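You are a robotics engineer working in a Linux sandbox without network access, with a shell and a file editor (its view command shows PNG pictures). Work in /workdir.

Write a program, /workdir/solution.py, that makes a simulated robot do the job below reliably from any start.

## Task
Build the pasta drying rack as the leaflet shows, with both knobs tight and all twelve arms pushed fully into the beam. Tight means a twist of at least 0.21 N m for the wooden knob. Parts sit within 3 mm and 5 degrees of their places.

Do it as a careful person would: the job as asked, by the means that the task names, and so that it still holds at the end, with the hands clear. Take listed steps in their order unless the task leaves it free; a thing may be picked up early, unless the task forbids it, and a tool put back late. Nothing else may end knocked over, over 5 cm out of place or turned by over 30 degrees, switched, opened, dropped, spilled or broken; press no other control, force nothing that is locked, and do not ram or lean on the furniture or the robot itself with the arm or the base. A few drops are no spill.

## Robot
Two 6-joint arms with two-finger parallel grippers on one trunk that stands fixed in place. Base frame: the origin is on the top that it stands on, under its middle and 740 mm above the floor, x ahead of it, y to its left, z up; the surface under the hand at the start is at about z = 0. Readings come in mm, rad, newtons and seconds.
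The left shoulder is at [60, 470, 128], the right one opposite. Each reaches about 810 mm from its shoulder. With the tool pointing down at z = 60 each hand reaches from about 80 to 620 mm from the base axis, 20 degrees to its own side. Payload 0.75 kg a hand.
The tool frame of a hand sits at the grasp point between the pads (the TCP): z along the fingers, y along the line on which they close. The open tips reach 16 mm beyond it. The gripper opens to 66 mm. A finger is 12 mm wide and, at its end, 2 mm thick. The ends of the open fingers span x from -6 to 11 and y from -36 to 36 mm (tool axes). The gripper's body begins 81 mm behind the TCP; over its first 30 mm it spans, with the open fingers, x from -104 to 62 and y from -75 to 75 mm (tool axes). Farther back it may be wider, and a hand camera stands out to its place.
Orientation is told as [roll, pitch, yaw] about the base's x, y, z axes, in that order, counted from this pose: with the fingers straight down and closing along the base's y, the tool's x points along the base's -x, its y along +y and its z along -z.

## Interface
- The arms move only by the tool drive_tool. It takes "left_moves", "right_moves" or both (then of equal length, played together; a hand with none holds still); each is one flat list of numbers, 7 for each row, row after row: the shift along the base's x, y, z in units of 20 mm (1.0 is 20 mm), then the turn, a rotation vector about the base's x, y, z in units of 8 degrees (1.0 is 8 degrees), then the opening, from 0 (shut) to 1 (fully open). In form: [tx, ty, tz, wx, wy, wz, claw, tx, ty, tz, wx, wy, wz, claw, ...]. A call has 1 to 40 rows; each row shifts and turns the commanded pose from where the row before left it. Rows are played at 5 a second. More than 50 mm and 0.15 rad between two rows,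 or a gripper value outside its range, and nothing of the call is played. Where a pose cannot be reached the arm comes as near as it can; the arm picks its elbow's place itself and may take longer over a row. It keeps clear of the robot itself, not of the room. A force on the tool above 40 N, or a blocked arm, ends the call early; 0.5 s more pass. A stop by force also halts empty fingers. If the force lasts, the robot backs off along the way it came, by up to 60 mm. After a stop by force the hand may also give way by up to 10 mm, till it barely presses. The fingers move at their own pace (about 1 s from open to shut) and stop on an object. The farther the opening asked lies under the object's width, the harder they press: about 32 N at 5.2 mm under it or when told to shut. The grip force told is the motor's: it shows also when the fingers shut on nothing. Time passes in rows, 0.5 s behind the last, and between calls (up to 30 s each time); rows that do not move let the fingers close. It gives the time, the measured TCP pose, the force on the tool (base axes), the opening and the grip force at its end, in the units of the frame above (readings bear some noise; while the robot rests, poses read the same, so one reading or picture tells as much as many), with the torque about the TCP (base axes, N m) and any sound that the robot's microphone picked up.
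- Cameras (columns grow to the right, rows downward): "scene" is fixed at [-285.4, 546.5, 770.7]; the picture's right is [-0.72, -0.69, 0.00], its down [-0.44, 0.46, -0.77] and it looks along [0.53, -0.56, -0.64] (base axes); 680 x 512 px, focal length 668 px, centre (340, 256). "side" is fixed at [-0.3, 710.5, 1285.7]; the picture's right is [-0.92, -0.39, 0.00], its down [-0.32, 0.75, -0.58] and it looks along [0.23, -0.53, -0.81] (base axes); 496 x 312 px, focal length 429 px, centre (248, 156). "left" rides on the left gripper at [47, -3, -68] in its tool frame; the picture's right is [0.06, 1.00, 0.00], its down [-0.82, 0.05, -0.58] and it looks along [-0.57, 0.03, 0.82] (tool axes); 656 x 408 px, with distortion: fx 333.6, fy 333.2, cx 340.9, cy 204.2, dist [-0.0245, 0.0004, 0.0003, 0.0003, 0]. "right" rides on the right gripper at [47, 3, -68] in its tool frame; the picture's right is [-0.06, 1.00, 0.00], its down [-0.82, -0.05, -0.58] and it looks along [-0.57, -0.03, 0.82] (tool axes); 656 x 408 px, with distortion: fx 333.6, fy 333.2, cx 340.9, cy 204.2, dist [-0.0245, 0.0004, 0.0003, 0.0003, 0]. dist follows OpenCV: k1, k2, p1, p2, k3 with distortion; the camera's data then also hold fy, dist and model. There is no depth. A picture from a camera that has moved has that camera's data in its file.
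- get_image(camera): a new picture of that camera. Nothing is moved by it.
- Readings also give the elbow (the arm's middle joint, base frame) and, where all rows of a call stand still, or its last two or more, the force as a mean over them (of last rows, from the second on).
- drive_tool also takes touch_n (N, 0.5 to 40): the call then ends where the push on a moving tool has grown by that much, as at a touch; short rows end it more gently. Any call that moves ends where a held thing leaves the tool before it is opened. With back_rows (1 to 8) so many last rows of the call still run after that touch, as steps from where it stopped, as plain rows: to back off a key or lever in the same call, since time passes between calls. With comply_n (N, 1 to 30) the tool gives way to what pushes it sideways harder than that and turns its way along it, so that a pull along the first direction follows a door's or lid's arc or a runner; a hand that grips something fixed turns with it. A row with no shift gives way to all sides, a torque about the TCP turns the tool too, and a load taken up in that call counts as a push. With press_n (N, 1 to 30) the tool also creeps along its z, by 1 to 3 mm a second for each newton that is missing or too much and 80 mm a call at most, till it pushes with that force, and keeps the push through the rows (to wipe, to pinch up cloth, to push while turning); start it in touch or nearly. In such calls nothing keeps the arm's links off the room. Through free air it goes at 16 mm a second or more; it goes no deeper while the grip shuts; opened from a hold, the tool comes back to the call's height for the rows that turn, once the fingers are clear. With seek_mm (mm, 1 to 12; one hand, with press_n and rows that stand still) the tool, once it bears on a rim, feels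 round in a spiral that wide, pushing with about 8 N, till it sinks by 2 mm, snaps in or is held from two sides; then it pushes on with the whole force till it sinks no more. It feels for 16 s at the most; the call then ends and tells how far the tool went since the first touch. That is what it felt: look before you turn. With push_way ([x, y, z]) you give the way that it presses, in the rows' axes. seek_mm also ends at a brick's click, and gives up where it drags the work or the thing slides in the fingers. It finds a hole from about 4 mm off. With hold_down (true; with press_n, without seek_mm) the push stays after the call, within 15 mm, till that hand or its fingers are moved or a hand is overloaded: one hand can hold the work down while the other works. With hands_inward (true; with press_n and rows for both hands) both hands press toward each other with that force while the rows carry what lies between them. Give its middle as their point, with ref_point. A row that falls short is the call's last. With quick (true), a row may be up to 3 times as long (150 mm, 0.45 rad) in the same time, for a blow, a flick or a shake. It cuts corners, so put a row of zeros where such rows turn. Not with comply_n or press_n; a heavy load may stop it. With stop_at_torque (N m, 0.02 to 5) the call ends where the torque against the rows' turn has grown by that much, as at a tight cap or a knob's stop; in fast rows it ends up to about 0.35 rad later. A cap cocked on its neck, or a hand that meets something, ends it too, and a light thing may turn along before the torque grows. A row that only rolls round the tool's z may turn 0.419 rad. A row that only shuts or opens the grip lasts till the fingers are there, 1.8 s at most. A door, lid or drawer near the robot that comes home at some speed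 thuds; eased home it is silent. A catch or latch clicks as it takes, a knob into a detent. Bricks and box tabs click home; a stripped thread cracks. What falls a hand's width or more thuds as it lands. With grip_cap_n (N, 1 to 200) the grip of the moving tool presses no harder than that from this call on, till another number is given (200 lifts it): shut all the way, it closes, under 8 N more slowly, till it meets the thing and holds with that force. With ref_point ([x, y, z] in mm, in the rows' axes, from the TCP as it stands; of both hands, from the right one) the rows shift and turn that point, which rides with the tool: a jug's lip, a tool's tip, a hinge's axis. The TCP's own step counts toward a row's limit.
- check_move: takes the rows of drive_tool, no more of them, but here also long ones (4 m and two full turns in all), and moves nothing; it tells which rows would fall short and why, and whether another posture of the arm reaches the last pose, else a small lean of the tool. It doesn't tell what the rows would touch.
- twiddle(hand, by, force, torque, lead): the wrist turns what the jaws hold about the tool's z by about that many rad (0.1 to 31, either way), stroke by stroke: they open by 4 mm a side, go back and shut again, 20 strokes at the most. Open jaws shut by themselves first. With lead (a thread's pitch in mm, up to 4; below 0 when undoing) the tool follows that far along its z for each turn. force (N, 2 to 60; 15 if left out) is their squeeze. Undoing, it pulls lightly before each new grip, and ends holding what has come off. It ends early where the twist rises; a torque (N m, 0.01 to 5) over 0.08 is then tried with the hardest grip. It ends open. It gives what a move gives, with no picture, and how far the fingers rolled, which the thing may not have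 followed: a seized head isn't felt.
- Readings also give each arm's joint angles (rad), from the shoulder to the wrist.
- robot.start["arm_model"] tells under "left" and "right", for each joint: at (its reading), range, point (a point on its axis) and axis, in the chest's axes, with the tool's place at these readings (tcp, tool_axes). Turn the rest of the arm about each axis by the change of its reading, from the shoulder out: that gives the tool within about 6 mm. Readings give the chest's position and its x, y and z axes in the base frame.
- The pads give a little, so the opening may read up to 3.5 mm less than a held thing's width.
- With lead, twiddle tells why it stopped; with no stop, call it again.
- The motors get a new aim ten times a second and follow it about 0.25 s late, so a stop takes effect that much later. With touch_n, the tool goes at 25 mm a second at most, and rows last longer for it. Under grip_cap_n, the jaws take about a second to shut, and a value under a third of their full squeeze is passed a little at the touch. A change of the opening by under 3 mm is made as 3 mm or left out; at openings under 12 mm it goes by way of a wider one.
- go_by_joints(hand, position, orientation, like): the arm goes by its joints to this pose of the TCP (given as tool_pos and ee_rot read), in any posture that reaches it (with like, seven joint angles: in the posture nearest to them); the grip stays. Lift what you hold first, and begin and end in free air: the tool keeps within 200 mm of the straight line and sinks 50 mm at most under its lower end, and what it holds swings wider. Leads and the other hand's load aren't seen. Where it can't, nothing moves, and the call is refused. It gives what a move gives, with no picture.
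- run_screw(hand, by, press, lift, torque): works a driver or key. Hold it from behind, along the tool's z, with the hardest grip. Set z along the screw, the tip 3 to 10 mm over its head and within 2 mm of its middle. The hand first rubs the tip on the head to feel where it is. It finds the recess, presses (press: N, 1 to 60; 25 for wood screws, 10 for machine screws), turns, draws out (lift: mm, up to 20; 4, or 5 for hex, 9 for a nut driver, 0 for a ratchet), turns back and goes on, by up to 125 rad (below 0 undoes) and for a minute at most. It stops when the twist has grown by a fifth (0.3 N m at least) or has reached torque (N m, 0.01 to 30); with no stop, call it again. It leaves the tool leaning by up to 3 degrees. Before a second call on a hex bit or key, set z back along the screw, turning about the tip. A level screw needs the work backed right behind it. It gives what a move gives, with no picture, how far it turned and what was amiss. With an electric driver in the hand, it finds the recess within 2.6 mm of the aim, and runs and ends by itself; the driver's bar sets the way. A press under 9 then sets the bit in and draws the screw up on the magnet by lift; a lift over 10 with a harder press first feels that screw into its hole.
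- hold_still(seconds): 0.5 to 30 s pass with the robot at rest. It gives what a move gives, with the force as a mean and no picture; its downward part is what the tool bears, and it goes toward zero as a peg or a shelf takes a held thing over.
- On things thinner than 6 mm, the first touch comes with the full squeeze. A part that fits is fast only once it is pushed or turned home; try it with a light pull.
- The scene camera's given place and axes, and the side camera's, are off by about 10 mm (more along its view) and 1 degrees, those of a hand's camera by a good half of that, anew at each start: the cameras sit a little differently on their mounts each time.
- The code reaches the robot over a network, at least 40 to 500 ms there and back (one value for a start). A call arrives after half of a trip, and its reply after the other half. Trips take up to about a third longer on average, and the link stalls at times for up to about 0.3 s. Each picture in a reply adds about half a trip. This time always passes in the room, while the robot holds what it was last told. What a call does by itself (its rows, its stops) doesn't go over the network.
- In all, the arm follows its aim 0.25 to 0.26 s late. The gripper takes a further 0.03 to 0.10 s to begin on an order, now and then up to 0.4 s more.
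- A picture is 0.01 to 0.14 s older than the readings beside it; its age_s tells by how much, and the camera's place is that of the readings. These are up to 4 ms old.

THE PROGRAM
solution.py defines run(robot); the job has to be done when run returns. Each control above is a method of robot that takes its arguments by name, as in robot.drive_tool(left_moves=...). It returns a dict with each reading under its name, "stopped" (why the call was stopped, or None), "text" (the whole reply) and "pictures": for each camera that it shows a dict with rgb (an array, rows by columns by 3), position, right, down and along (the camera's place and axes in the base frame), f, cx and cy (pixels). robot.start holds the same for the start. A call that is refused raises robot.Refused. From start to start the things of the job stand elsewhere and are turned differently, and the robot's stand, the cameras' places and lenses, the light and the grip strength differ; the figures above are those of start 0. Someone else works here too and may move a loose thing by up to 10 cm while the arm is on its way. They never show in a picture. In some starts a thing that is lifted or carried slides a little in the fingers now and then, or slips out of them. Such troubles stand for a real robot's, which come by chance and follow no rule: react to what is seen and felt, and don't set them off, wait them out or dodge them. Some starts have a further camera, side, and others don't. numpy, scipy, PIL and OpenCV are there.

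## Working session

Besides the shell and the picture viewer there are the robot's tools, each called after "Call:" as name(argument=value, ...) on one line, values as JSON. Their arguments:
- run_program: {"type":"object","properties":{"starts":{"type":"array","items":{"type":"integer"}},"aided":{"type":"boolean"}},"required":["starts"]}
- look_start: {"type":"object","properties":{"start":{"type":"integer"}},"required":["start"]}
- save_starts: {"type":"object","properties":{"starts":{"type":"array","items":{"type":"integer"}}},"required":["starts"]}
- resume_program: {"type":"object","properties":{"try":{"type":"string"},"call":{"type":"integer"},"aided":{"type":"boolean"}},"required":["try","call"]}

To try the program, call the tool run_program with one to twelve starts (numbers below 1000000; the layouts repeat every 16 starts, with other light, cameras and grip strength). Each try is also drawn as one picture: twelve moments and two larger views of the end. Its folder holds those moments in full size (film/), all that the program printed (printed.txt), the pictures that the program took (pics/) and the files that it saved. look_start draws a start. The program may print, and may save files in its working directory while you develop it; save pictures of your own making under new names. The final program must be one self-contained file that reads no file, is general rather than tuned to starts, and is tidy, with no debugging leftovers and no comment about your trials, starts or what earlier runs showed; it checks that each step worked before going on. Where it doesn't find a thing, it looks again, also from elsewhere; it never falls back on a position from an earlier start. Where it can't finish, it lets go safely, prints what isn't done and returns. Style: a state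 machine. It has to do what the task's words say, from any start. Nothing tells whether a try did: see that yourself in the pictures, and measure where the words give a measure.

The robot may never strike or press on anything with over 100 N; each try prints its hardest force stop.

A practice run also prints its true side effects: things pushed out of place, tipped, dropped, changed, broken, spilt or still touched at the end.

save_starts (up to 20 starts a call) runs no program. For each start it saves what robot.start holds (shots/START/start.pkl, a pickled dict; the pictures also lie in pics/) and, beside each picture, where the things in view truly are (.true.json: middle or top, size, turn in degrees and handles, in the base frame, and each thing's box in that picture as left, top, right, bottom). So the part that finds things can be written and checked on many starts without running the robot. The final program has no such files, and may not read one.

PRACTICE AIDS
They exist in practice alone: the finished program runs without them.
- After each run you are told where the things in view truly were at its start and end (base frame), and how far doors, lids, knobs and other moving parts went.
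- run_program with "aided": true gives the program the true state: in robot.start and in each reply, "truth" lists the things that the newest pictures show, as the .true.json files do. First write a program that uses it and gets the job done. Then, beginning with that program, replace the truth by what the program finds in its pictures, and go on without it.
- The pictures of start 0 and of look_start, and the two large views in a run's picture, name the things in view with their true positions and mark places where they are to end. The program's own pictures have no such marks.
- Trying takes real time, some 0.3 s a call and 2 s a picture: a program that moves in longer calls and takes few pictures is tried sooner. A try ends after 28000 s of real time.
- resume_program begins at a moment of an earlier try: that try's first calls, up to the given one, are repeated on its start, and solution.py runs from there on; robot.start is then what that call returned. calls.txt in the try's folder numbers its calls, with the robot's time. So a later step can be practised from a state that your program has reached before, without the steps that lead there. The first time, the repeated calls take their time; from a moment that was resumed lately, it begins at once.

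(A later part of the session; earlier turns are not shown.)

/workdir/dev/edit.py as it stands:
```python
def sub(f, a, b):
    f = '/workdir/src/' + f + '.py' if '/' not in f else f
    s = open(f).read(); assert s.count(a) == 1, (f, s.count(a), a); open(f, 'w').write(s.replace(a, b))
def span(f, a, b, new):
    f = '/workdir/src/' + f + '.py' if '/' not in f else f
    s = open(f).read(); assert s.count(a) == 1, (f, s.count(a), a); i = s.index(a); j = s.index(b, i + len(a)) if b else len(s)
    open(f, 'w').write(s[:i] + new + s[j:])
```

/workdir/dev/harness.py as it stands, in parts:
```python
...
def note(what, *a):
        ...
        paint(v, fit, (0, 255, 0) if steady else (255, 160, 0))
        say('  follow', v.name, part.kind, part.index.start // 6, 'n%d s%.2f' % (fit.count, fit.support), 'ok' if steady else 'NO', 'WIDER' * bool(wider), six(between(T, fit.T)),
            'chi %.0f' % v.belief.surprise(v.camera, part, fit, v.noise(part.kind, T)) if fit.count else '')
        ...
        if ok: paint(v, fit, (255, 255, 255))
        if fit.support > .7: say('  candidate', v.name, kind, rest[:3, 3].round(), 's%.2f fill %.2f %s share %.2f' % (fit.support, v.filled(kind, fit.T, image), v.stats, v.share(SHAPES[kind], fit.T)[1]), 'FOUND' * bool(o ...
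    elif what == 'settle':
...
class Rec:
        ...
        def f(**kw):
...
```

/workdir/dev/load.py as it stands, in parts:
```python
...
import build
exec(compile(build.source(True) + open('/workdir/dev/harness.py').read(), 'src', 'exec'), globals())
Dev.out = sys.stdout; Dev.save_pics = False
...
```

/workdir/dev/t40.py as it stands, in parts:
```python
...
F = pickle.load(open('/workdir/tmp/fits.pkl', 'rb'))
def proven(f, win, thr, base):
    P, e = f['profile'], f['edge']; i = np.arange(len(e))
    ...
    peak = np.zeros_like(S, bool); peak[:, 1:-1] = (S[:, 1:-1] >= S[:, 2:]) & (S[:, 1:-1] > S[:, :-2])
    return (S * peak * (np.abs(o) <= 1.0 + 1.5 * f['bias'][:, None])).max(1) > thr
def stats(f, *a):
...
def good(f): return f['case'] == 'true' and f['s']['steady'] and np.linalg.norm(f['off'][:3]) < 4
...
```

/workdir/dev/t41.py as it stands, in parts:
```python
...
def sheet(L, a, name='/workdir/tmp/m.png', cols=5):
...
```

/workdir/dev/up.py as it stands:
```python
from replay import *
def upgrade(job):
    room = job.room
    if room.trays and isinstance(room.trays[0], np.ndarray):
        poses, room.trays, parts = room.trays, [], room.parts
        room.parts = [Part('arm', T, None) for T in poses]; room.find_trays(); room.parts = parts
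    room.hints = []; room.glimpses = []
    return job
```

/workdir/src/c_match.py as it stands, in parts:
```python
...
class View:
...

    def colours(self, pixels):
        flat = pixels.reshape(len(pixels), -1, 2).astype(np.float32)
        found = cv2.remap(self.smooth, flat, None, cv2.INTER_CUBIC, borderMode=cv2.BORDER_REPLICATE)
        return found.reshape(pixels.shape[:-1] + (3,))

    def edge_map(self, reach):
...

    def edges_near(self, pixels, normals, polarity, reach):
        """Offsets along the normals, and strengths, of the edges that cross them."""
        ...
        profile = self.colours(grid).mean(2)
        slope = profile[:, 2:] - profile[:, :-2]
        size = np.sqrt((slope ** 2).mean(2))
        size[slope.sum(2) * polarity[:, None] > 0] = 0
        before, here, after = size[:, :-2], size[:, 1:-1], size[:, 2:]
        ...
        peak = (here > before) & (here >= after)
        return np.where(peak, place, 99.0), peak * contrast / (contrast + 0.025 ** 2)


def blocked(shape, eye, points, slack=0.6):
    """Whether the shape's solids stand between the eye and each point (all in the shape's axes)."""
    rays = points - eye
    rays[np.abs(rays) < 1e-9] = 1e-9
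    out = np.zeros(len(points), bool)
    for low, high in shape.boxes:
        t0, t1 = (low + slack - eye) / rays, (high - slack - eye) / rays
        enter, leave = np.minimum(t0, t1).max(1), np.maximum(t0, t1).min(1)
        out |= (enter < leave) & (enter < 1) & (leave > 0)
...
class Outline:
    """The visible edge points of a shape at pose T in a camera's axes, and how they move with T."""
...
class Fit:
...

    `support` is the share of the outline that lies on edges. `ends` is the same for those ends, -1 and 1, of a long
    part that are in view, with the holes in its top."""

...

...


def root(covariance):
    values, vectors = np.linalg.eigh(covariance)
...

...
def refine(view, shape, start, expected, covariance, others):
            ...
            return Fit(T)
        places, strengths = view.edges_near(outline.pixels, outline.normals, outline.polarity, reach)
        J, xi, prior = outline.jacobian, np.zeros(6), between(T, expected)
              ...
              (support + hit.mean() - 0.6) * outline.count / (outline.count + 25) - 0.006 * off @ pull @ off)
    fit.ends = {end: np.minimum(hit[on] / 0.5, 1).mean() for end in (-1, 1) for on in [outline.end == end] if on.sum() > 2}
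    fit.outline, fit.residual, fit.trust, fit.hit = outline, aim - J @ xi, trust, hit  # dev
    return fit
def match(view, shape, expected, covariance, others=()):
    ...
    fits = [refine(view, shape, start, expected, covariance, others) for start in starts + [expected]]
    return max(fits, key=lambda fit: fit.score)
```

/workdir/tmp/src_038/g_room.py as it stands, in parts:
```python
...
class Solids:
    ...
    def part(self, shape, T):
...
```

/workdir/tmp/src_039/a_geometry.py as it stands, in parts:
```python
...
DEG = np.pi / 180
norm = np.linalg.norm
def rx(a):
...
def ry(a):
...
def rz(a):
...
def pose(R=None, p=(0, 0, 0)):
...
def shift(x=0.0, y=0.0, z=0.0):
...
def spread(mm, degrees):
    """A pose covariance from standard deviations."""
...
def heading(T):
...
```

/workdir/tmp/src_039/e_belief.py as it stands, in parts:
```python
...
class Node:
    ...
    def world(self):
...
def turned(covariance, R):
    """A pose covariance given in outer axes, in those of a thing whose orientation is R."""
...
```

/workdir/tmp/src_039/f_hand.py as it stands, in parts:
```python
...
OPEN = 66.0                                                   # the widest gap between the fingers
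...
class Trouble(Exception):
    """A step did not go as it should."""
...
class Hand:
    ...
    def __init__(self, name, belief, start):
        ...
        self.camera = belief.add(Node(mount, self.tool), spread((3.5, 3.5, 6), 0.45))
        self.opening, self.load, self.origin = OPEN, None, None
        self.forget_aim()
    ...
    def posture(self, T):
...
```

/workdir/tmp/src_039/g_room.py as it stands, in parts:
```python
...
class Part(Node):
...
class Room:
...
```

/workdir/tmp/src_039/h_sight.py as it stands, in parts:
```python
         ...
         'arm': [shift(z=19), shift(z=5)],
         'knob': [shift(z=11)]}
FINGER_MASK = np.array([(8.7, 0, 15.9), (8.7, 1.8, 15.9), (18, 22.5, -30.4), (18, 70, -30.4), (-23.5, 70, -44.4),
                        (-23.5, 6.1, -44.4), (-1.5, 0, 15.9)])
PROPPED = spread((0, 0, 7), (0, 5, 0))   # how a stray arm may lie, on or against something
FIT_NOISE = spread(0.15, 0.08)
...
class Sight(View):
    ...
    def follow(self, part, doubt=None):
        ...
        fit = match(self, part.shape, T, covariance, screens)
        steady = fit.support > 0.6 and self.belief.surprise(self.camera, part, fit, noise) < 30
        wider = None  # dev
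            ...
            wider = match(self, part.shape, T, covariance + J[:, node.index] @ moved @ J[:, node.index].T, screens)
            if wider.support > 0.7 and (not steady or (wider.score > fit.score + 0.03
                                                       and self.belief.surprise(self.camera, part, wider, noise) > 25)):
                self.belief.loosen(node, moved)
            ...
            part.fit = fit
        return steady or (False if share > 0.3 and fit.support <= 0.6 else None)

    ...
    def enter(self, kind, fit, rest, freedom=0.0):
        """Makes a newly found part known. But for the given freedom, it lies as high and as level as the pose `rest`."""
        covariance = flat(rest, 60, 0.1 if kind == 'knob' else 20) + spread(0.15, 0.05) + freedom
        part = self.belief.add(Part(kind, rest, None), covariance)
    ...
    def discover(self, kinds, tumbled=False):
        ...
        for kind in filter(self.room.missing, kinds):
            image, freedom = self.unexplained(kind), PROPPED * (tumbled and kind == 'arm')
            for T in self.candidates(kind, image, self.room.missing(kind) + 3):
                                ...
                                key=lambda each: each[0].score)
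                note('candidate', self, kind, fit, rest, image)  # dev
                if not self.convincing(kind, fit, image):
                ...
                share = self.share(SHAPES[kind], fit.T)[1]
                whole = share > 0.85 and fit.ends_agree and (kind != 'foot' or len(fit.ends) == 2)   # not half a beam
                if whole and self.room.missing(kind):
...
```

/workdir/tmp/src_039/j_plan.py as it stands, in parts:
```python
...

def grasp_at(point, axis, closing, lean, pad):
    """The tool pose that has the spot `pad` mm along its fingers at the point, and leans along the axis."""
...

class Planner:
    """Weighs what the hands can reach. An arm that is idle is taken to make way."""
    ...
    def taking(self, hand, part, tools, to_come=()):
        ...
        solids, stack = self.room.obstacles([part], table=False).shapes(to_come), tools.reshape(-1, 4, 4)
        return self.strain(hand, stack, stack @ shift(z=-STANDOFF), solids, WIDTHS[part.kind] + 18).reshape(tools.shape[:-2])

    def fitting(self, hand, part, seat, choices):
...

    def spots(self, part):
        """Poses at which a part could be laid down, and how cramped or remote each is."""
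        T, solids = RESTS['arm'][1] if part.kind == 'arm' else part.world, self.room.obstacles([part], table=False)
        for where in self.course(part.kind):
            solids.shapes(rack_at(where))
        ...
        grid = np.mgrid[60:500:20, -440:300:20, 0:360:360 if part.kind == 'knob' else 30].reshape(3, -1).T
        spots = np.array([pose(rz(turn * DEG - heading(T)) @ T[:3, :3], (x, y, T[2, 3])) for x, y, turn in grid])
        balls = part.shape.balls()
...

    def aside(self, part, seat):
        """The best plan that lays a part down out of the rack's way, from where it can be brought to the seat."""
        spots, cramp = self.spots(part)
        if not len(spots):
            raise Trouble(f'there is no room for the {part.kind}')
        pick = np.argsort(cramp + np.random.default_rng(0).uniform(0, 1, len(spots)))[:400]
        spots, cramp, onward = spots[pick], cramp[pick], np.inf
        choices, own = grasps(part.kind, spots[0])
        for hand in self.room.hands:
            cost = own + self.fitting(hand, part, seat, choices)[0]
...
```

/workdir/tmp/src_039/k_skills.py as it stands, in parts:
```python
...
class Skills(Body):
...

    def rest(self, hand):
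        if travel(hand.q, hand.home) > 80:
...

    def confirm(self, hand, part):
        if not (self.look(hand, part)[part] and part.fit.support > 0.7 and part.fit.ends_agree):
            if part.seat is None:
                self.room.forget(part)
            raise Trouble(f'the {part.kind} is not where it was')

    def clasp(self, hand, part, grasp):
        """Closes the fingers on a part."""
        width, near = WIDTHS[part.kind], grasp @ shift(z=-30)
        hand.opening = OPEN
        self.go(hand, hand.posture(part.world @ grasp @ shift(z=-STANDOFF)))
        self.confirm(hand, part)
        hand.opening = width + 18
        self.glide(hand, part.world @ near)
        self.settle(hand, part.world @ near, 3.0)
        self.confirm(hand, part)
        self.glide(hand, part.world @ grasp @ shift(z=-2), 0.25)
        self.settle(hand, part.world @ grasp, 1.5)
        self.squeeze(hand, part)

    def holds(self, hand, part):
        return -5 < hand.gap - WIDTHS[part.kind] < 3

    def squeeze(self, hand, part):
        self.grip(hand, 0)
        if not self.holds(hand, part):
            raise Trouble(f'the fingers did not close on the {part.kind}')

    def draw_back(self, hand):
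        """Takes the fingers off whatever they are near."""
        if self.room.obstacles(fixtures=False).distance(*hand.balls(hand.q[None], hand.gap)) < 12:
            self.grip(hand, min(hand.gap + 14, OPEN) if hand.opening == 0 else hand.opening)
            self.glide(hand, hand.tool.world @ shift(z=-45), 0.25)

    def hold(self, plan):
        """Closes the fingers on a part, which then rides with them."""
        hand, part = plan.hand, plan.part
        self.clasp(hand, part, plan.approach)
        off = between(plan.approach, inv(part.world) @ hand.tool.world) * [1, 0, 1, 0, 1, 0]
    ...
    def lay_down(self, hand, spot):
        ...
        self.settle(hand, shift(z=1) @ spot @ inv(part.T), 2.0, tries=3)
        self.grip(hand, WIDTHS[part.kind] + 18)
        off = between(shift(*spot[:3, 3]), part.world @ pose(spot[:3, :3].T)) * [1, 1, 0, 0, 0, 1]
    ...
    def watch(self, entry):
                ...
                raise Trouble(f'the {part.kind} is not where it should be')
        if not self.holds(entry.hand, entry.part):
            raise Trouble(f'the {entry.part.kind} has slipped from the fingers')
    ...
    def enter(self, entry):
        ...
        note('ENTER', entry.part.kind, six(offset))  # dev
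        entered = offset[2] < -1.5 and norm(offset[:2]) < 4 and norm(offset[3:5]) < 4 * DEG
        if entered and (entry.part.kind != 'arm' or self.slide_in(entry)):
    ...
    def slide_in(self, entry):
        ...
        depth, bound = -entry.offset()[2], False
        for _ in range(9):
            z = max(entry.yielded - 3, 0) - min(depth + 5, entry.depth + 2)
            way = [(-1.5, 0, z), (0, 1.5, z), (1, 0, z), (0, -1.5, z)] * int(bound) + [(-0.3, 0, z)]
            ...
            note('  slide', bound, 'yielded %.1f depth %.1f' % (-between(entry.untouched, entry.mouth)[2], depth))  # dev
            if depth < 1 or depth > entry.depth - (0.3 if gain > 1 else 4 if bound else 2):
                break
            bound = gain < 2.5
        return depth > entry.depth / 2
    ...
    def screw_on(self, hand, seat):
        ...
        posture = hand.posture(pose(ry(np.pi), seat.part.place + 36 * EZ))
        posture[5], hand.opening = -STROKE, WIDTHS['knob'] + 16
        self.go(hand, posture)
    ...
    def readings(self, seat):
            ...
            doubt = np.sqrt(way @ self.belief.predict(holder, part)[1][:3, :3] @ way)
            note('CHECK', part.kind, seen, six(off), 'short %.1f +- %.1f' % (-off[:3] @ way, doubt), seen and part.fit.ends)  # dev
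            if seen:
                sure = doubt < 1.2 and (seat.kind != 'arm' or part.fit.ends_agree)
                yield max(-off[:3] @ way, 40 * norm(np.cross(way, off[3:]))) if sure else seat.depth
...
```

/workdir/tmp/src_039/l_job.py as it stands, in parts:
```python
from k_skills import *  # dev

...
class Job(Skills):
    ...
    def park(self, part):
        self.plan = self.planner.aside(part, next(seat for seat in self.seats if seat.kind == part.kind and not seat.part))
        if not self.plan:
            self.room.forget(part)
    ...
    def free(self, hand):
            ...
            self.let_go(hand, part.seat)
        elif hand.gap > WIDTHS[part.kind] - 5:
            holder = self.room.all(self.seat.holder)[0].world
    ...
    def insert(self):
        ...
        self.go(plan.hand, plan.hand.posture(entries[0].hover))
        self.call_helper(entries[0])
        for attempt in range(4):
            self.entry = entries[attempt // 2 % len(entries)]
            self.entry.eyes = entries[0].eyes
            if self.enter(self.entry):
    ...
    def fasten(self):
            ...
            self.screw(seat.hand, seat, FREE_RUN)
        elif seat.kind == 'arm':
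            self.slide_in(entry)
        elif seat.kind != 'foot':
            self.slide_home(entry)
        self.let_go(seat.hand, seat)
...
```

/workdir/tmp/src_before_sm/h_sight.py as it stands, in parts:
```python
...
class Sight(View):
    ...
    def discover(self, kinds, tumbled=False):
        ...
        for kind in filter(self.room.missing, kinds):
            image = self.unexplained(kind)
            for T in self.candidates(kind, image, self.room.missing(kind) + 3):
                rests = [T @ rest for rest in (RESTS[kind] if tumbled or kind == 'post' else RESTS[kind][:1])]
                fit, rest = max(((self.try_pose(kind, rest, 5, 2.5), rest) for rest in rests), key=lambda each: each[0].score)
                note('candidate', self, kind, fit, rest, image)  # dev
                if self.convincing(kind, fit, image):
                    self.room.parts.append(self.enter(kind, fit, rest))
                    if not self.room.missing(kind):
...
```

View /workdir/tmp/m.png

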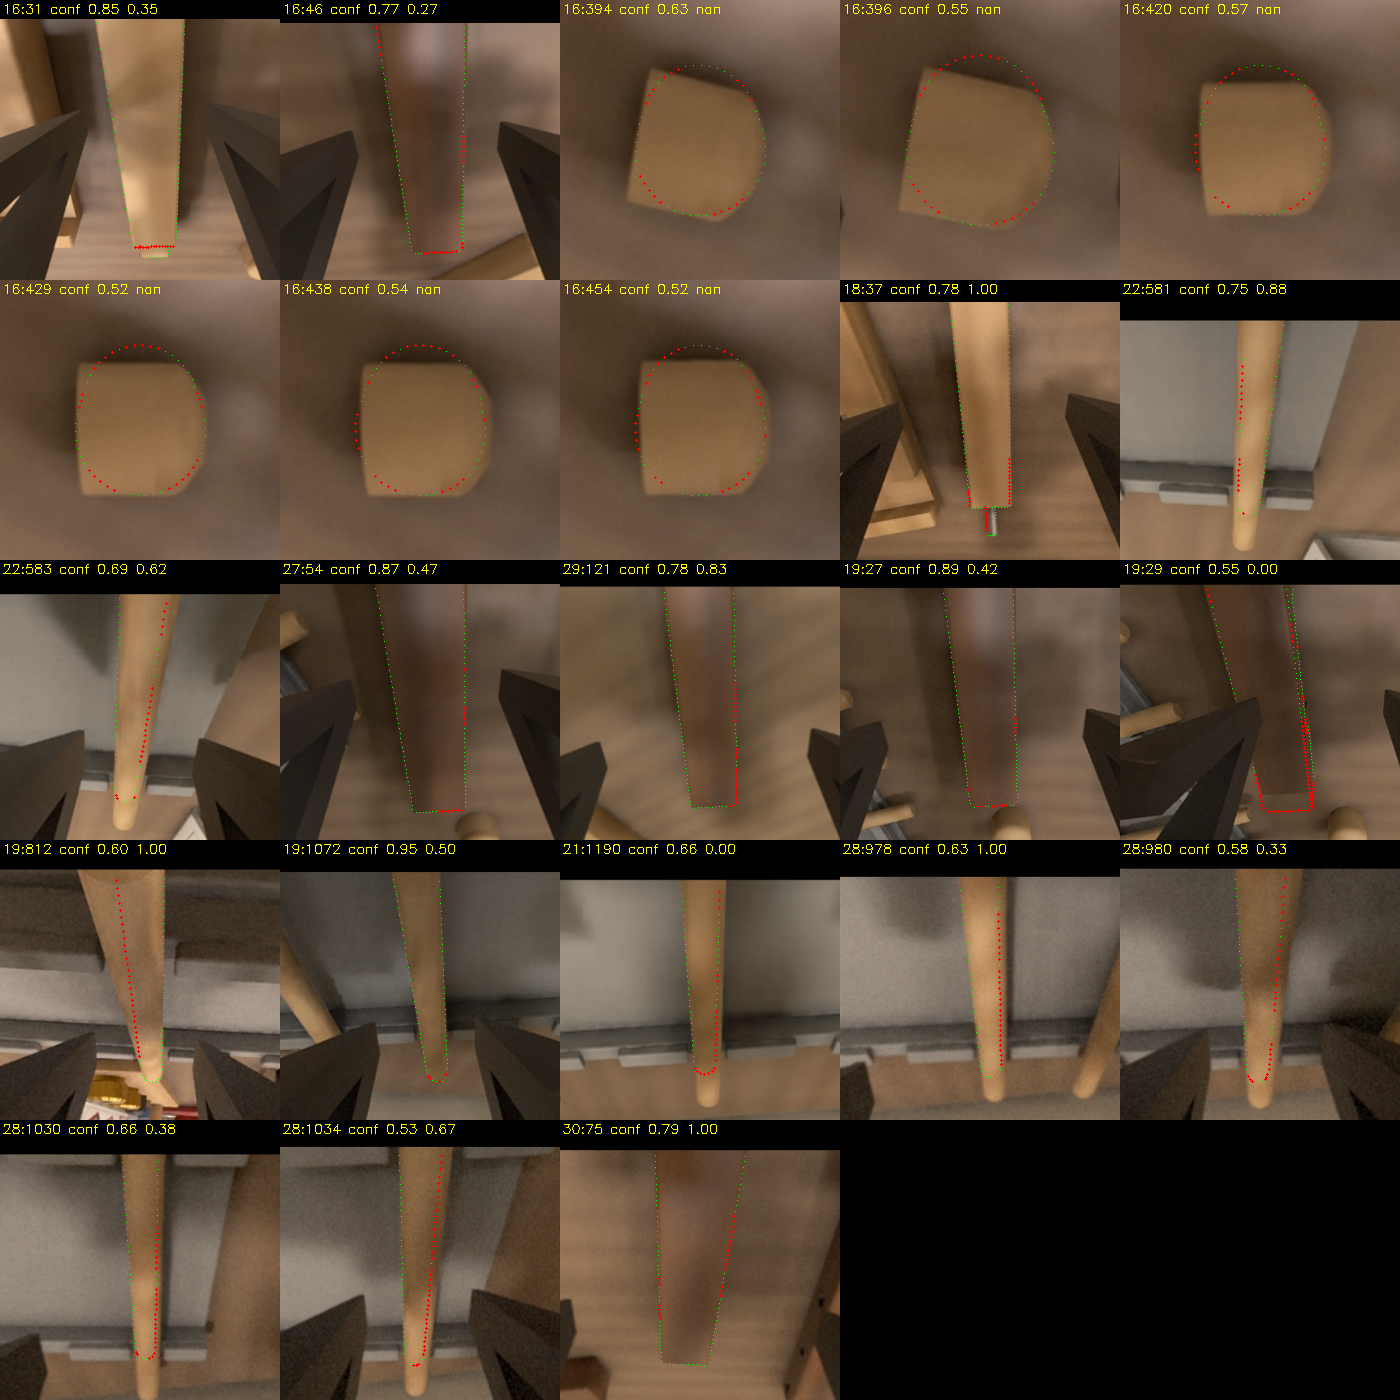

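```bash
cd /workdir/dev && cat > t42.py <<'EOF'
from t41 import *
a = (2, .045, 4)
L = [f for f in F if good(f) and f['use'] == 'own' and (stats(f, *a)[0] < .82 or stats(f, *a)[1] < .5)]; print(len(L), sum(good(f) and f['use'] == 'own' for f in F))
M = [f for f in F if good(f) and f['use'] == 'gauge' and f['kind'] == 'arm' and f['run'] > '039' and (stats(f, *a)[0] < .72 or stats(f, *a)[1] < .6)]; print(len(M))
N = [f for f in F if good(f) and f['use'] == 'gauge' and f['kind'] != 'arm' and stats(f, *a)[0] < .72]; print(len(N))
sheet((L + M + N)[:25], a)
EOF
python3 t42.py
```

```text
9 203
8
1
```

View /workdir/tmp/m.png

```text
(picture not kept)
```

```bash
cd /workdir; python3 - <<'EOF'
import glob,re,numpy as np
D=[];S=[];L=[]
for f in sorted(glob.glob('runs/03[89]_*/notes.txt')):
    last=None; st=None; state=''; seen=None
    for l in open(f):
        w=l.split()
        if len(w)<2: continue
        if w[1]=='slide': last=(float(w[-1]),float(w[-3]))
        if w[1]=='seen': seen=np.hypot(*map(float,l.split('[')[1].split()[:2]))
        if w[1]=='settle': st=np.linalg.norm(list(map(float,l.split('[')[1].split()[:3])))
        if w[1]=='STATE':
            if w[2]=='check' and last: D.append((*last,round(float(seen),1),f[14:16],w[0]))
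            if state=='fetch' and w[2]=='insert': S.append((round(float(st),1),f[14:16],w[0]))
            if w[2]!='fasten': last=None
            state=w[2]
print(len(D),np.percentile([d[0] for d in D],[0,5,25,50,75,95]),sorted(D)[-5:]); print(sorted(D,key=lambda d:d[2])[-4:]); print(sorted(S)[-8:])
EOF
cd dev; sed -i 's/np.abs(o) <= 1.0 + 1.5/np.abs(o) <= TOL + 1.5/; s/^def proven/TOL = float(sys.argv[1]) if len(sys.argv) > 1 else 1.0\ndef proven/; s/for a in \[(), .*/for a in [(2, .045, 4)]:/' t40.py; python3 t40.py 1.0; python3 t40.py 1.6
```

```text
115 [ 8.8  14.07 16.   16.7  17.7  19.5 ] [(20.3, 2.4, 1.8, '18', '771'), (22.1, 0.3, 1.9, '21', '1162'), (22.3, 4.4, 1.5, '21', '1224'), (23.8, -3.7, 3.0, '17', '925'), (24.4, -0.0, 4.7, '28', '1012')]
[(18.0, 5.2, 2.9, '28', '745'), (23.8, -3.7, 3.0, '17', '925'), (14.1, 7.9, 3.2, '22', '646'), (24.4, -0.0, 4.7, '28', '1012')]
[(2.6, '31', '106'), (2.8, '27', '376'), (3.0, '25', '1140'), (3.5, '22', '240'), (5.0, '28', '1042'), (5.2, '25', '282'), (5.7, '28', '988'), (6.1, '22', '591')]
(2, 0.045, 4)
  confirm arm  all  60  73  93 100 | absent  33  98 100 || ends  40  66 100 100 | axial   7  52  81
  confirm foot all  77  85  91  97 | absent  15  38  88 || ends  35  63  75 100 | axial   0   5  36
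  confirm knob all  51  53  92 100 | absent   0  29  44 || ends - | axial -
  gauge   arm  all  44  70  78  91 | absent  23  34  45 || ends   0  38  85 100 | axial -
  own     arm  all  77  81  89  98 | absent  65  84 100 || ends  23  37 100 100 | axial  90 100 100
  own     foot all  67  83  87  98 | absent  50  77  92 || ends  53  63  72 100 | axial   0  59 100
(2, 0.045, 4)
  confirm arm  all  63  76  95 100 | absent  39 100 100 || ends  60  66 100 100 | axial  28  62  98
  confirm foot all  80  87  94  98 | absent  18  44  88 || ends  35  64  76 100 | axial   0   7  36
  confirm knob all  59  60  92 100 | absent   0  36  45 || ends - | axial -
  gauge   arm  all  54  87  93  99 | absent  33  46  56 || ends   0  61 100 100 | axial -
  own     arm  all  78  81  89 100 | absent  68  86 100 || ends  23  37 100 100 | axial  91 100 100
  own     foot all  67  86  92 100 | absent  53  83  94 || ends  55  67  81 100 | axial   1  59 100
```

```bash
cd /workdir/dev && cat > /tmp/e8.py <<'EOF'
from edit import *
sub('c_match', '''    def colours(self, pixels):
        flat = pixels.reshape(len(pixels), -1, 2).astype(np.float32)
        found = cv2.remap(self.smooth, flat, None, cv2.INTER_CUBIC, borderMode=cv2.BORDER_REPLICATE)
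        return found.reshape(pixels.shape[:-1] + (3,))
''', '''    def profiles(self, outline, offsets):
        """The colours at these offsets across each point of an outline."""
        normals, tangents = outline.normals[:, None, None], outline.normals[:, None, None, ::-1] * [1, -1]
        grid = outline.pixels[:, None, None] + offsets[:, None, None] * normals + np.array([[-1.4], [0], [1.4]]) * tangents
        found = cv2.remap(self.smooth, grid.reshape(len(grid), -1, 2).astype(np.float32), None, cv2.INTER_CUBIC,
                          borderMode=cv2.BORDER_REPLICATE)
        return found.reshape(grid.shape[:-1] + (3,)).mean(2)
''')
span('c_match', "    def edges_near(self, pixels, normals, polarity, reach):", "        slope = profile", '''    def edges_near(self, outline, reach):
        """Offsets and strengths of the edges beside each point of an outline."""
        offsets = np.arange(-reach - 1, reach + 1.01, 0.5)
        profile = self.profiles(outline, offsets)
''')
sub('c_match', "size[slope.sum(2) * polarity[:, None] > 0] = 0", "size[slope.sum(2) * outline.polarity[:, None] > 0] = 0")
sub('c_match', "view.edges_near(outline.pixels, outline.normals, outline.polarity, reach)", "view.edges_near(outline, reach)")
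sub('c_match', '''contrast / (contrast + 0.025 ** 2)
''', '''contrast / (contrast + 0.025 ** 2)

    def bears_out(self, outline):
        """Which points of an outline lie on a step in colour that their neighbours share, unlike mere grain."""
        offsets, order = np.arange(-6, 6.01, 0.5), np.arange(outline.count)
        near = (outline.edge[:, None] == outline.edge) & (np.abs(order[:, None] - order) <= 2)
        profile = np.tensordot(near / near.sum(1, keepdims=True), np.log(np.abs(self.profiles(outline, offsets)) + self.floor), 1)
        size = np.sqrt(((profile[:, 4:] - profile[:, :-4]) ** 2).mean(2))
        peak = size[:, 1:-1] >= np.maximum(np.maximum(size[:, :-2], size[:, 2:]), 0.045)
        return (peak & (np.abs(offsets[3:-3]) < 1.3 + 1.5 * outline.bias[:, None])).any(1)
''')
span('c_match', "    `support` is the share", "def root(", '''    `support` is the share of the outline that lies on any edge, however faint. `proof` is the share that the picture
    bears out, and `ends` the same for each end in view of a long part, which alone tell a slide along it."""

    def __init__(self, T, rows=None, values=None, count=0, support=0.0, score=-np.inf):
        self.T, self.rows, self.values = T, rows, values
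        self.count, self.support, self.score, self.proof, self.ends = count, support, score, 0.0, []

    def proven(self, whole, ends=0.0):
        return self.proof > whole and min(self.ends, default=1) >= ends


''')
span('c_match', "    fit.ends = {end:", "    fit.outline, fit.residual", "")
sub('c_match', '''    return max(fits, key=lambda fit: fit.score)
''', '''    fit = max(fits, key=lambda fit: fit.score)
    outline = Outline(view, shape, fit.T, others)
    if fit.count and outline.count:
        shown = view.bears_out(outline)
        fit.proof = shown.mean()
        fit.ends = [shown[outline.end == end].mean() for end in (-1, 1) if np.sum(outline.end == end) > 2]
        fit.outline, fit.hit = outline, shown  # dev
    return fit
''')
sub('h_sight', "steady = fit.support > 0.6 and self", "steady = fit.proven(0.5) and self")
sub('h_sight', "if wider.support > 0.7 and (not steady or (wider.score > fit.score + 0.03\n                                                       and",
 "if wider.proven(0.6) and (not steady or (wider.score > fit.score + 0.03\n                                                     and")
sub('h_sight', "share > 0.3 and fit.support <= 0.6 else", "share > 0.3 and not fit.proven(0.5) else")
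sub('h_sight', "share > 0.85 and fit.ends_agree and", "share > 0.85 and fit.proven(0.75, 0.25) and")
sub('/workdir/dev/harness.py', "'n%d s%.2f' % (fit.count, fit.support), 'ok'", "'n%d s%.2f p%.2f e%.2f' % (fit.count, fit.support, fit.proof, min(fit.ends, default=9)), 'ok'")
sub('/workdir/dev/harness.py', "'s%.2f fill %.2f %s share %.2f' % (fit.support,", "'s%.2f p%.2f fill %.2f %s share %.2f' % (fit.support, fit.proof,")

# tumbled parts
sub('h_sight', "'knob': [shift(z=11)]}", "'knob': [shift(z=11)] + [pose(rz(k * np.pi / 8) @ ry(np.pi / 2), (0, 0, 14)) for k in range(16)]}")
sub('h_sight', "PROPPED = spread((0, 0, 7), (0, 5, 0))   # how a stray arm may lie", "PROPPED = spread((0, 0, 7), (0, 5, 0))   # how a long part that has strayed may lie")
sub('h_sight', "flat(rest, 60, 0.1 if kind == 'knob' else 20)", "flat(rest, 60, 0.1 if kind == 'knob' and rest[2, 2] > 0.5 else 20)")
span('h_sight', "            image, freedom = self.unexplained(kind), PROPPED", "                note('candidate'", '''            image = self.unexplained(kind)
            for T in self.candidates(kind, image, self.room.missing(kind) + 3):
                lies = [(T @ rest, turned(PROPPED, rest[:3, :3]) * (tumbled and kind != 'knob'))
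                        for rest in (RESTS[kind] if tumbled or kind == 'post' else RESTS[kind][:1])]
                fit, rest, freedom = max(((self.try_pose(kind, rest, flat(rest, 5, 2.5) + freedom), rest, freedom)
                                          for rest, freedom in lies), key=lambda each: each[0].score)
''')
span('j_plan', "def grasp_at(", "class Planner:", '''def grasp_at(x, z, lean, pad):
    """The tool pose from above that leans along x and has the spot `pad` mm along its fingers at (x, 0, z)."""
    return pose(ry(np.pi - lean * DEG), (x, 0, z)) @ shift(-3, 0, -pad)


def grasps(kind, T, makeshift=False):
    """The ways to take a part that lies at T: tool poses in the part's axes, and what speaks against each.

    Makeshift ones, with the very tips and also off its middle, only serve to lay it elsewhere."""
    offsets, ways = (0, -25, 25, -55, 55) if makeshift else (0,), []
    if kind == 'knob':
        for turn, lean in product(range(0, 180, 30), (0, -25, 25, -45, 45)):
            ways.append((pose(rz(turn * DEG)) @ grasp_at(0, 1, lean, 10) @ shift(3), abs(lean) / 30))
    elif kind == 'arm':
        for off, lean in product({*offsets, -12, -24}, (20, 28, 35)):
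            pad = 13 if makeshift or T[2, 3] < 13 else 9
            ways.append((grasp_at(20 + off, max(5 - T[2, 3], 0), lean, pad), abs(lean - 35) / 30 + abs(off) / 15))
    else:
        height, pad = {'foot': (10, 12), 'post': (0, 8), 'beam': (0, 9)}[kind]
        for face, off, lean in product(range(4), offsets, range(-50, 51, 10)):
            if kind != 'foot' or face == 0 or abs(off) > 50:   # clear of a foot's notch
                tool = pose(rx(face * np.pi / 2)) @ grasp_at(off, height * (face == 0), lean, 13 if makeshift else pad)
                ways.append((tool, (lean / 40) ** 2 + abs(off) / 20))
    tools, costs = map(np.array, zip(*ways))
    return np.concatenate([tools, pose(rz(np.pi)) @ tools]), np.tile(costs, 2)


''')
sub('j_plan', '''        return self.strain(hand, stack, stack @ shift(z=-STANDOFF), solids, WIDTHS[part.kind] + 18).reshape(tools.shape[:-2])
''', '''        cost, able = np.full(len(stack), np.inf), (stack[:, 2, 2] < -0.55) & (np.abs(stack[:, 2, 1]) < 0.35)
        cost[able] = self.strain(hand, stack[able], stack[able] @ shift(z=-STANDOFF), solids, WIDTHS[part.kind] + 18)
        return cost.reshape(tools.shape[:-2])
''')
span('j_plan', "    def spots(self, part):", "        for where in self.course(part.kind):", '''    def rests(self, part):
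        """How a part may be laid down. One that lies on the wrong side is stood on end, to be taken from another."""
        up = part.world[2, :3]
        if part.kind in ('foot', 'beam') and max(abs(up[0]), up[2]) < 0.7:
            return [pose(ry(side * np.pi / 2), (0, 0, SIZES[part.kind][0] / 2)) for side in (1, -1)]
        return [RESTS[part.kind][part.kind == 'arm']]

    def spots(self, part, rest):
        """Poses at which a part could be laid down, and how cramped or remote each is."""
        solids = self.room.obstacles([part], table=False)
''')
sub('j_plan', "pose(rz(turn * DEG - heading(T)) @ T[:3, :3], (x, y, T[2, 3]))", "pose(rz(turn * DEG), (x, y, 0)) @ rest")
sub('j_plan', "    def aside(self, part, seat):", "    def aside(self, part, rest, seat):")
sub('j_plan', '''        spots, cramp = self.spots(part)
        if not len(spots):
            raise Trouble(f'there is no room for the {part.kind}')
''', '''        spots, cramp = self.spots(part, rest)
        if not len(spots):
            return NO_PLAN
''')
sub('j_plan', '''        choices, own = grasps(part.kind, spots[0])
''', '''        choices, own = grasps(part.kind, rest)
        own[(rest @ choices)[:, 2, 2] > -0.55] = np.inf
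''')
sub('l_job', "        self.plan = self.planner.aside(part, next(seat for seat in self.seats if seat.kind == part.kind and not seat.part))\n",
 "        seat = next(seat for seat in self.seats if seat.kind == part.kind and not seat.part)\n        self.plan = min(self.planner.aside(part, rest, seat) for rest in self.planner.rests(part))\n")

# width of what a hand holds
sub('f_hand', "self.opening, self.load, self.origin = OPEN, None, None", "self.opening, self.width = OPEN, 0.0   # the gap asked for, and the width of what is gripped\n        self.load, self.origin = None, None    # the part that rides with the tool, and where it lay")
span('k_skills', "    def confirm(self, hand, part):", "    def draw_back(", '''    def confirm(self, hand, part):
        """Makes sure of a part before the fingers. Less proof will do for one that was just looked for anew."""
        needed = np.multiply((0.78, 0.4) if part.kind in ('arm', 'knob') else (0.66, 0.22), 0.85 ** self.misses)
        if not (self.look(hand, part)[part] and part.fit.proven(*needed)):
            self.lose(part, f'the {part.kind} is not where it was')

    def lose(self, part, why):
        self.misses += 1
        if part.seat is None:
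            self.room.forget(part)
        raise Trouble(why)

    def clasp(self, hand, part, grasp):
        """Closes the fingers on a part."""
        near = grasp @ shift(z=-30)
        hand.opening, hand.width = OPEN, 26 if part.kind == 'beam' and abs(grasp[2, 1]) > 0.7 else WIDTHS[part.kind]
        self.go(hand, hand.posture(part.world @ grasp @ shift(z=-STANDOFF)))
        self.confirm(hand, part)
        hand.opening = hand.width + 18
        self.glide(hand, part.world @ near)
        self.settle(hand, part.world @ near, 3.0)
        self.confirm(hand, part)
        self.glide(hand, part.world @ grasp @ shift(z=-2), 0.25)
        self.confirm(hand, part)
        if self.settle(hand, part.world @ grasp, 1.5) > 4:
            self.lose(part, f'something keeps the fingers from the {part.kind}')
        self.squeeze(hand, part)
        self.misses = 0

    def holds(self, hand):
        return -5 < hand.gap - hand.width < 3

    def squeeze(self, hand, part):
        self.grip(hand, 0)
        if not self.holds(hand):
            raise Trouble(f'the fingers did not close on the {part.kind}')

''')
sub('k_skills', '''    def rest(self, hand):''', '''    misses = 0   # how often in a row a part was not where the fingers sought it

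    def rest(self, hand):''')
sub('k_skills', "if not self.holds(entry.hand, entry.part):", "if not self.holds(entry.hand):")
sub('k_skills', "self.grip(hand, WIDTHS[part.kind] + 18)", "self.grip(hand, hand.width + 18)")
sub('k_skills', "posture[5], hand.opening = -STROKE, WIDTHS['knob'] + 16", "posture[5], hand.width, hand.opening = -STROKE, WIDTHS['knob'], WIDTHS['knob'] + 16")
sub('l_job', "elif hand.gap > WIDTHS[part.kind] - 5:", "elif hand.gap > hand.width - 5:")
sub('k_skills', '''            if seen:
                sure = doubt < 1.2 and (seat.kind != 'arm' or part.fit.ends_agree)''', '''            if seen and part.fit.proven(0.6):
                sure = doubt < 1.2 and (seat.kind != 'arm' or part.fit.proven(0.7, 0.5))''')
sub('k_skills', "seen and part.fit.ends)  # dev", "seen and 'p%.2f e%.2f' % (part.fit.proof, min(part.fit.ends, default=9)))  # dev")
sub('k_skills', "offset[2] < -1.5 and norm(offset[:2]) < 4 and", "offset[2] < -1.5 and norm(offset[:2]) < 2.5 - offset[2] and")
sub('k_skills', "for _ in range(9):\n            z = max(entry.yielded - 3, 0) - min(depth + 5, entry.depth + 2)", "for _ in range(10):\n            z = max(entry.yielded - 3, 0) - np.clip(entry.depth + 2, depth + 2, depth + 5)")
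sub('k_skills', '''            if depth < 1 or depth > entry.depth - (0.3 if gain > 1 else 4 if bound else 2):
                break
''', '''            if not 1 < depth < entry.depth + 8:
                return False
            if gain < 1 and depth > entry.depth - (4 if bound else 2):
                break
''')
sub('l_job', '''        elif seat.kind == 'arm':
            self.slide_in(entry)
        elif seat.kind != 'foot':
''', '''        elif seat.kind in ('post', 'beam'):
''')
sub('l_job', '''        self.call_helper(entries[0])
''', '''        self.call_helper(entries[0])
        if not plan.part.fit.proven(0.62):
            raise Trouble(f'the {seat.kind} does not lie in the fingers as it should')
''')
EOF
PYTHONPATH=. python3 /tmp/e8.py && (python3 t32.py 038_start{16,17,18,19,20,21} 039_start28 > /tmp/a.txt 2>&1 & python3 t32.py 038_start{22,23,24,25,26,27} > /tmp/b.txt 2>&1; wait; cat /tmp/a.txt /tmp/b.txt | cut -c1-62) && (python3 t33.py 038_start{17,21} 039_start31 > /tmp/a.txt 2>&1 & python3 t33.py 038_start{23,24,27} > /tmp/b.txt 2>&1; wait; cat /tmp/a.txt /tmp/b.txt | grep . | grep -v "foot. set_aside->set_aside post" | cut -c1-160)
```

```text
038_start16  [1, 1, 2, 2, 10, 2]  [[1, 1, 2, 2, 10, 2]] 45 [(a
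038_start17  [1, 1, 2, 2, 11, 2]  [[1, 1, 2, 2, 11, 2]] 46 [(a
038_start18  [1, 1, 2, 2, 10, 1]  [[1, 1, 2, 2, 9, 1]] 51 [(ar
038_start19  [1, 1, 2, 2, 11, 2]  [[1, 1, 2, 2, 11, 2]] 47 [(a
038_start20  [1, 1, 2, 2, 12, 2]  [[1, 1, 2, 2, 12, 1]] 46 [(a
038_start21  [1, 1, 1, 1, 11, 1]  [[1, 1, 1, 1, 11, 1]] 55 [(a
039_start28  [1, 1, 2, 2, 10, 2]  [[1, 1, 2, 2, 10, 2]] 50 [(a
038_start22  [1, 1, 2, 2, 11, 2]  [[1, 1, 2, 2, 11, 2]] 47 [(a
038_start23  [1, 1, 2, 2, 11, 2]  [[1, 1, 2, 2, 11, 2]] 49 [(a
038_start24  [1, 1, 2, 2, 9, 2] 7 [[1, 1, 2, 2, 9, 2]] 51 [(ar
038_start25  [1, 1, 2, 2, 11, 2]  [[1, 1, 2, 2, 11, 2]] 44 [(a
038_start26  [1, 0, 2, 2, 10, 2]  [[1, 1, 2, 2, 8, 2]] 53 [(ar
038_start27  [1, 1, 2, 2, 11, 2]  [[1, 1, 2, 2, 11, 2]] 48 [(a
038_start17 slowest 4.1
  238 beam4 set_aside->set_aside beam left [378. 126.]->[440. -20.] -90 off -9 cost 3.4
  411 knob6 set_aside->set_aside knob right [ 106. -292.]->[ 320. -300.] 0 off -2 cost 2.9
  775 arm12 recover->set_aside arm right [ 440. -522.]->[420.  20.] -60 off -15 cost 3.5
038_start21 slowest 5.2
  145 post3 set_aside->set_aside post right [360. -66.]->[213.   4.] 150 off -2 cost 2.9
  220 beam4 set_aside->set_aside beam left [374.  86.]->[440. -40.] -90 off -9 cost 3.7
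  270 knob5 set_aside->set_aside knob right [ 641. -617.]->[ 360. -300.] 0 off -2 cost 3.7
  422 knob6 recover->a part is nowhere to be seen: knob
  1171 arm18 recover->a part is nowhere to be seen: arm
039_start31 slowest 7.6
  199 beam4 set_aside->set_aside beam right [191.  93.]->[ 300. -300.] 0 off 1 cost 2.3
  219 beam4 set_aside->set_aside knob right [ 187. -134.]->[  80. -260.] 0 off 0 cost 2.6
  275 beam4 recover->a part is nowhere to be seen: beam
  281 beam4 recover->a part is nowhere to be seen: beam
  287 beam4 recover->a part is nowhere to be seen: beam
  294 beam4 recover->a part is nowhere to be seen: beam
  299 beam4 recover->a part is nowhere to be seen: beam
  305 beam4 recover->a part is nowhere to be seen: beam
038_start23 slowest 4.4
  224 beam4 recover->set_aside beam left [627. 205.]->[440. -40.] 120 off 2 cost 6.9
038_start24 slowest 3.9
  158 post3 recover->set_aside post right [ 315. -277.]->[ 440. -168.] -90 off 30 cost 4.0
038_start27 slowest 4.9
  35 foot0 set_aside->set_aside knob right [ 511. -258.]->[ 100. -260.] 0 off 0 cost 2.6
  248 beam4 set_aside->set_aside beam left [373.  67.]->[440. -40.] -90 off -9 cost 3.6
  536 knob6 recover->set_aside knob left [163.  60.]->[ 460. -120.] 0 off -4 cost 4.4
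```

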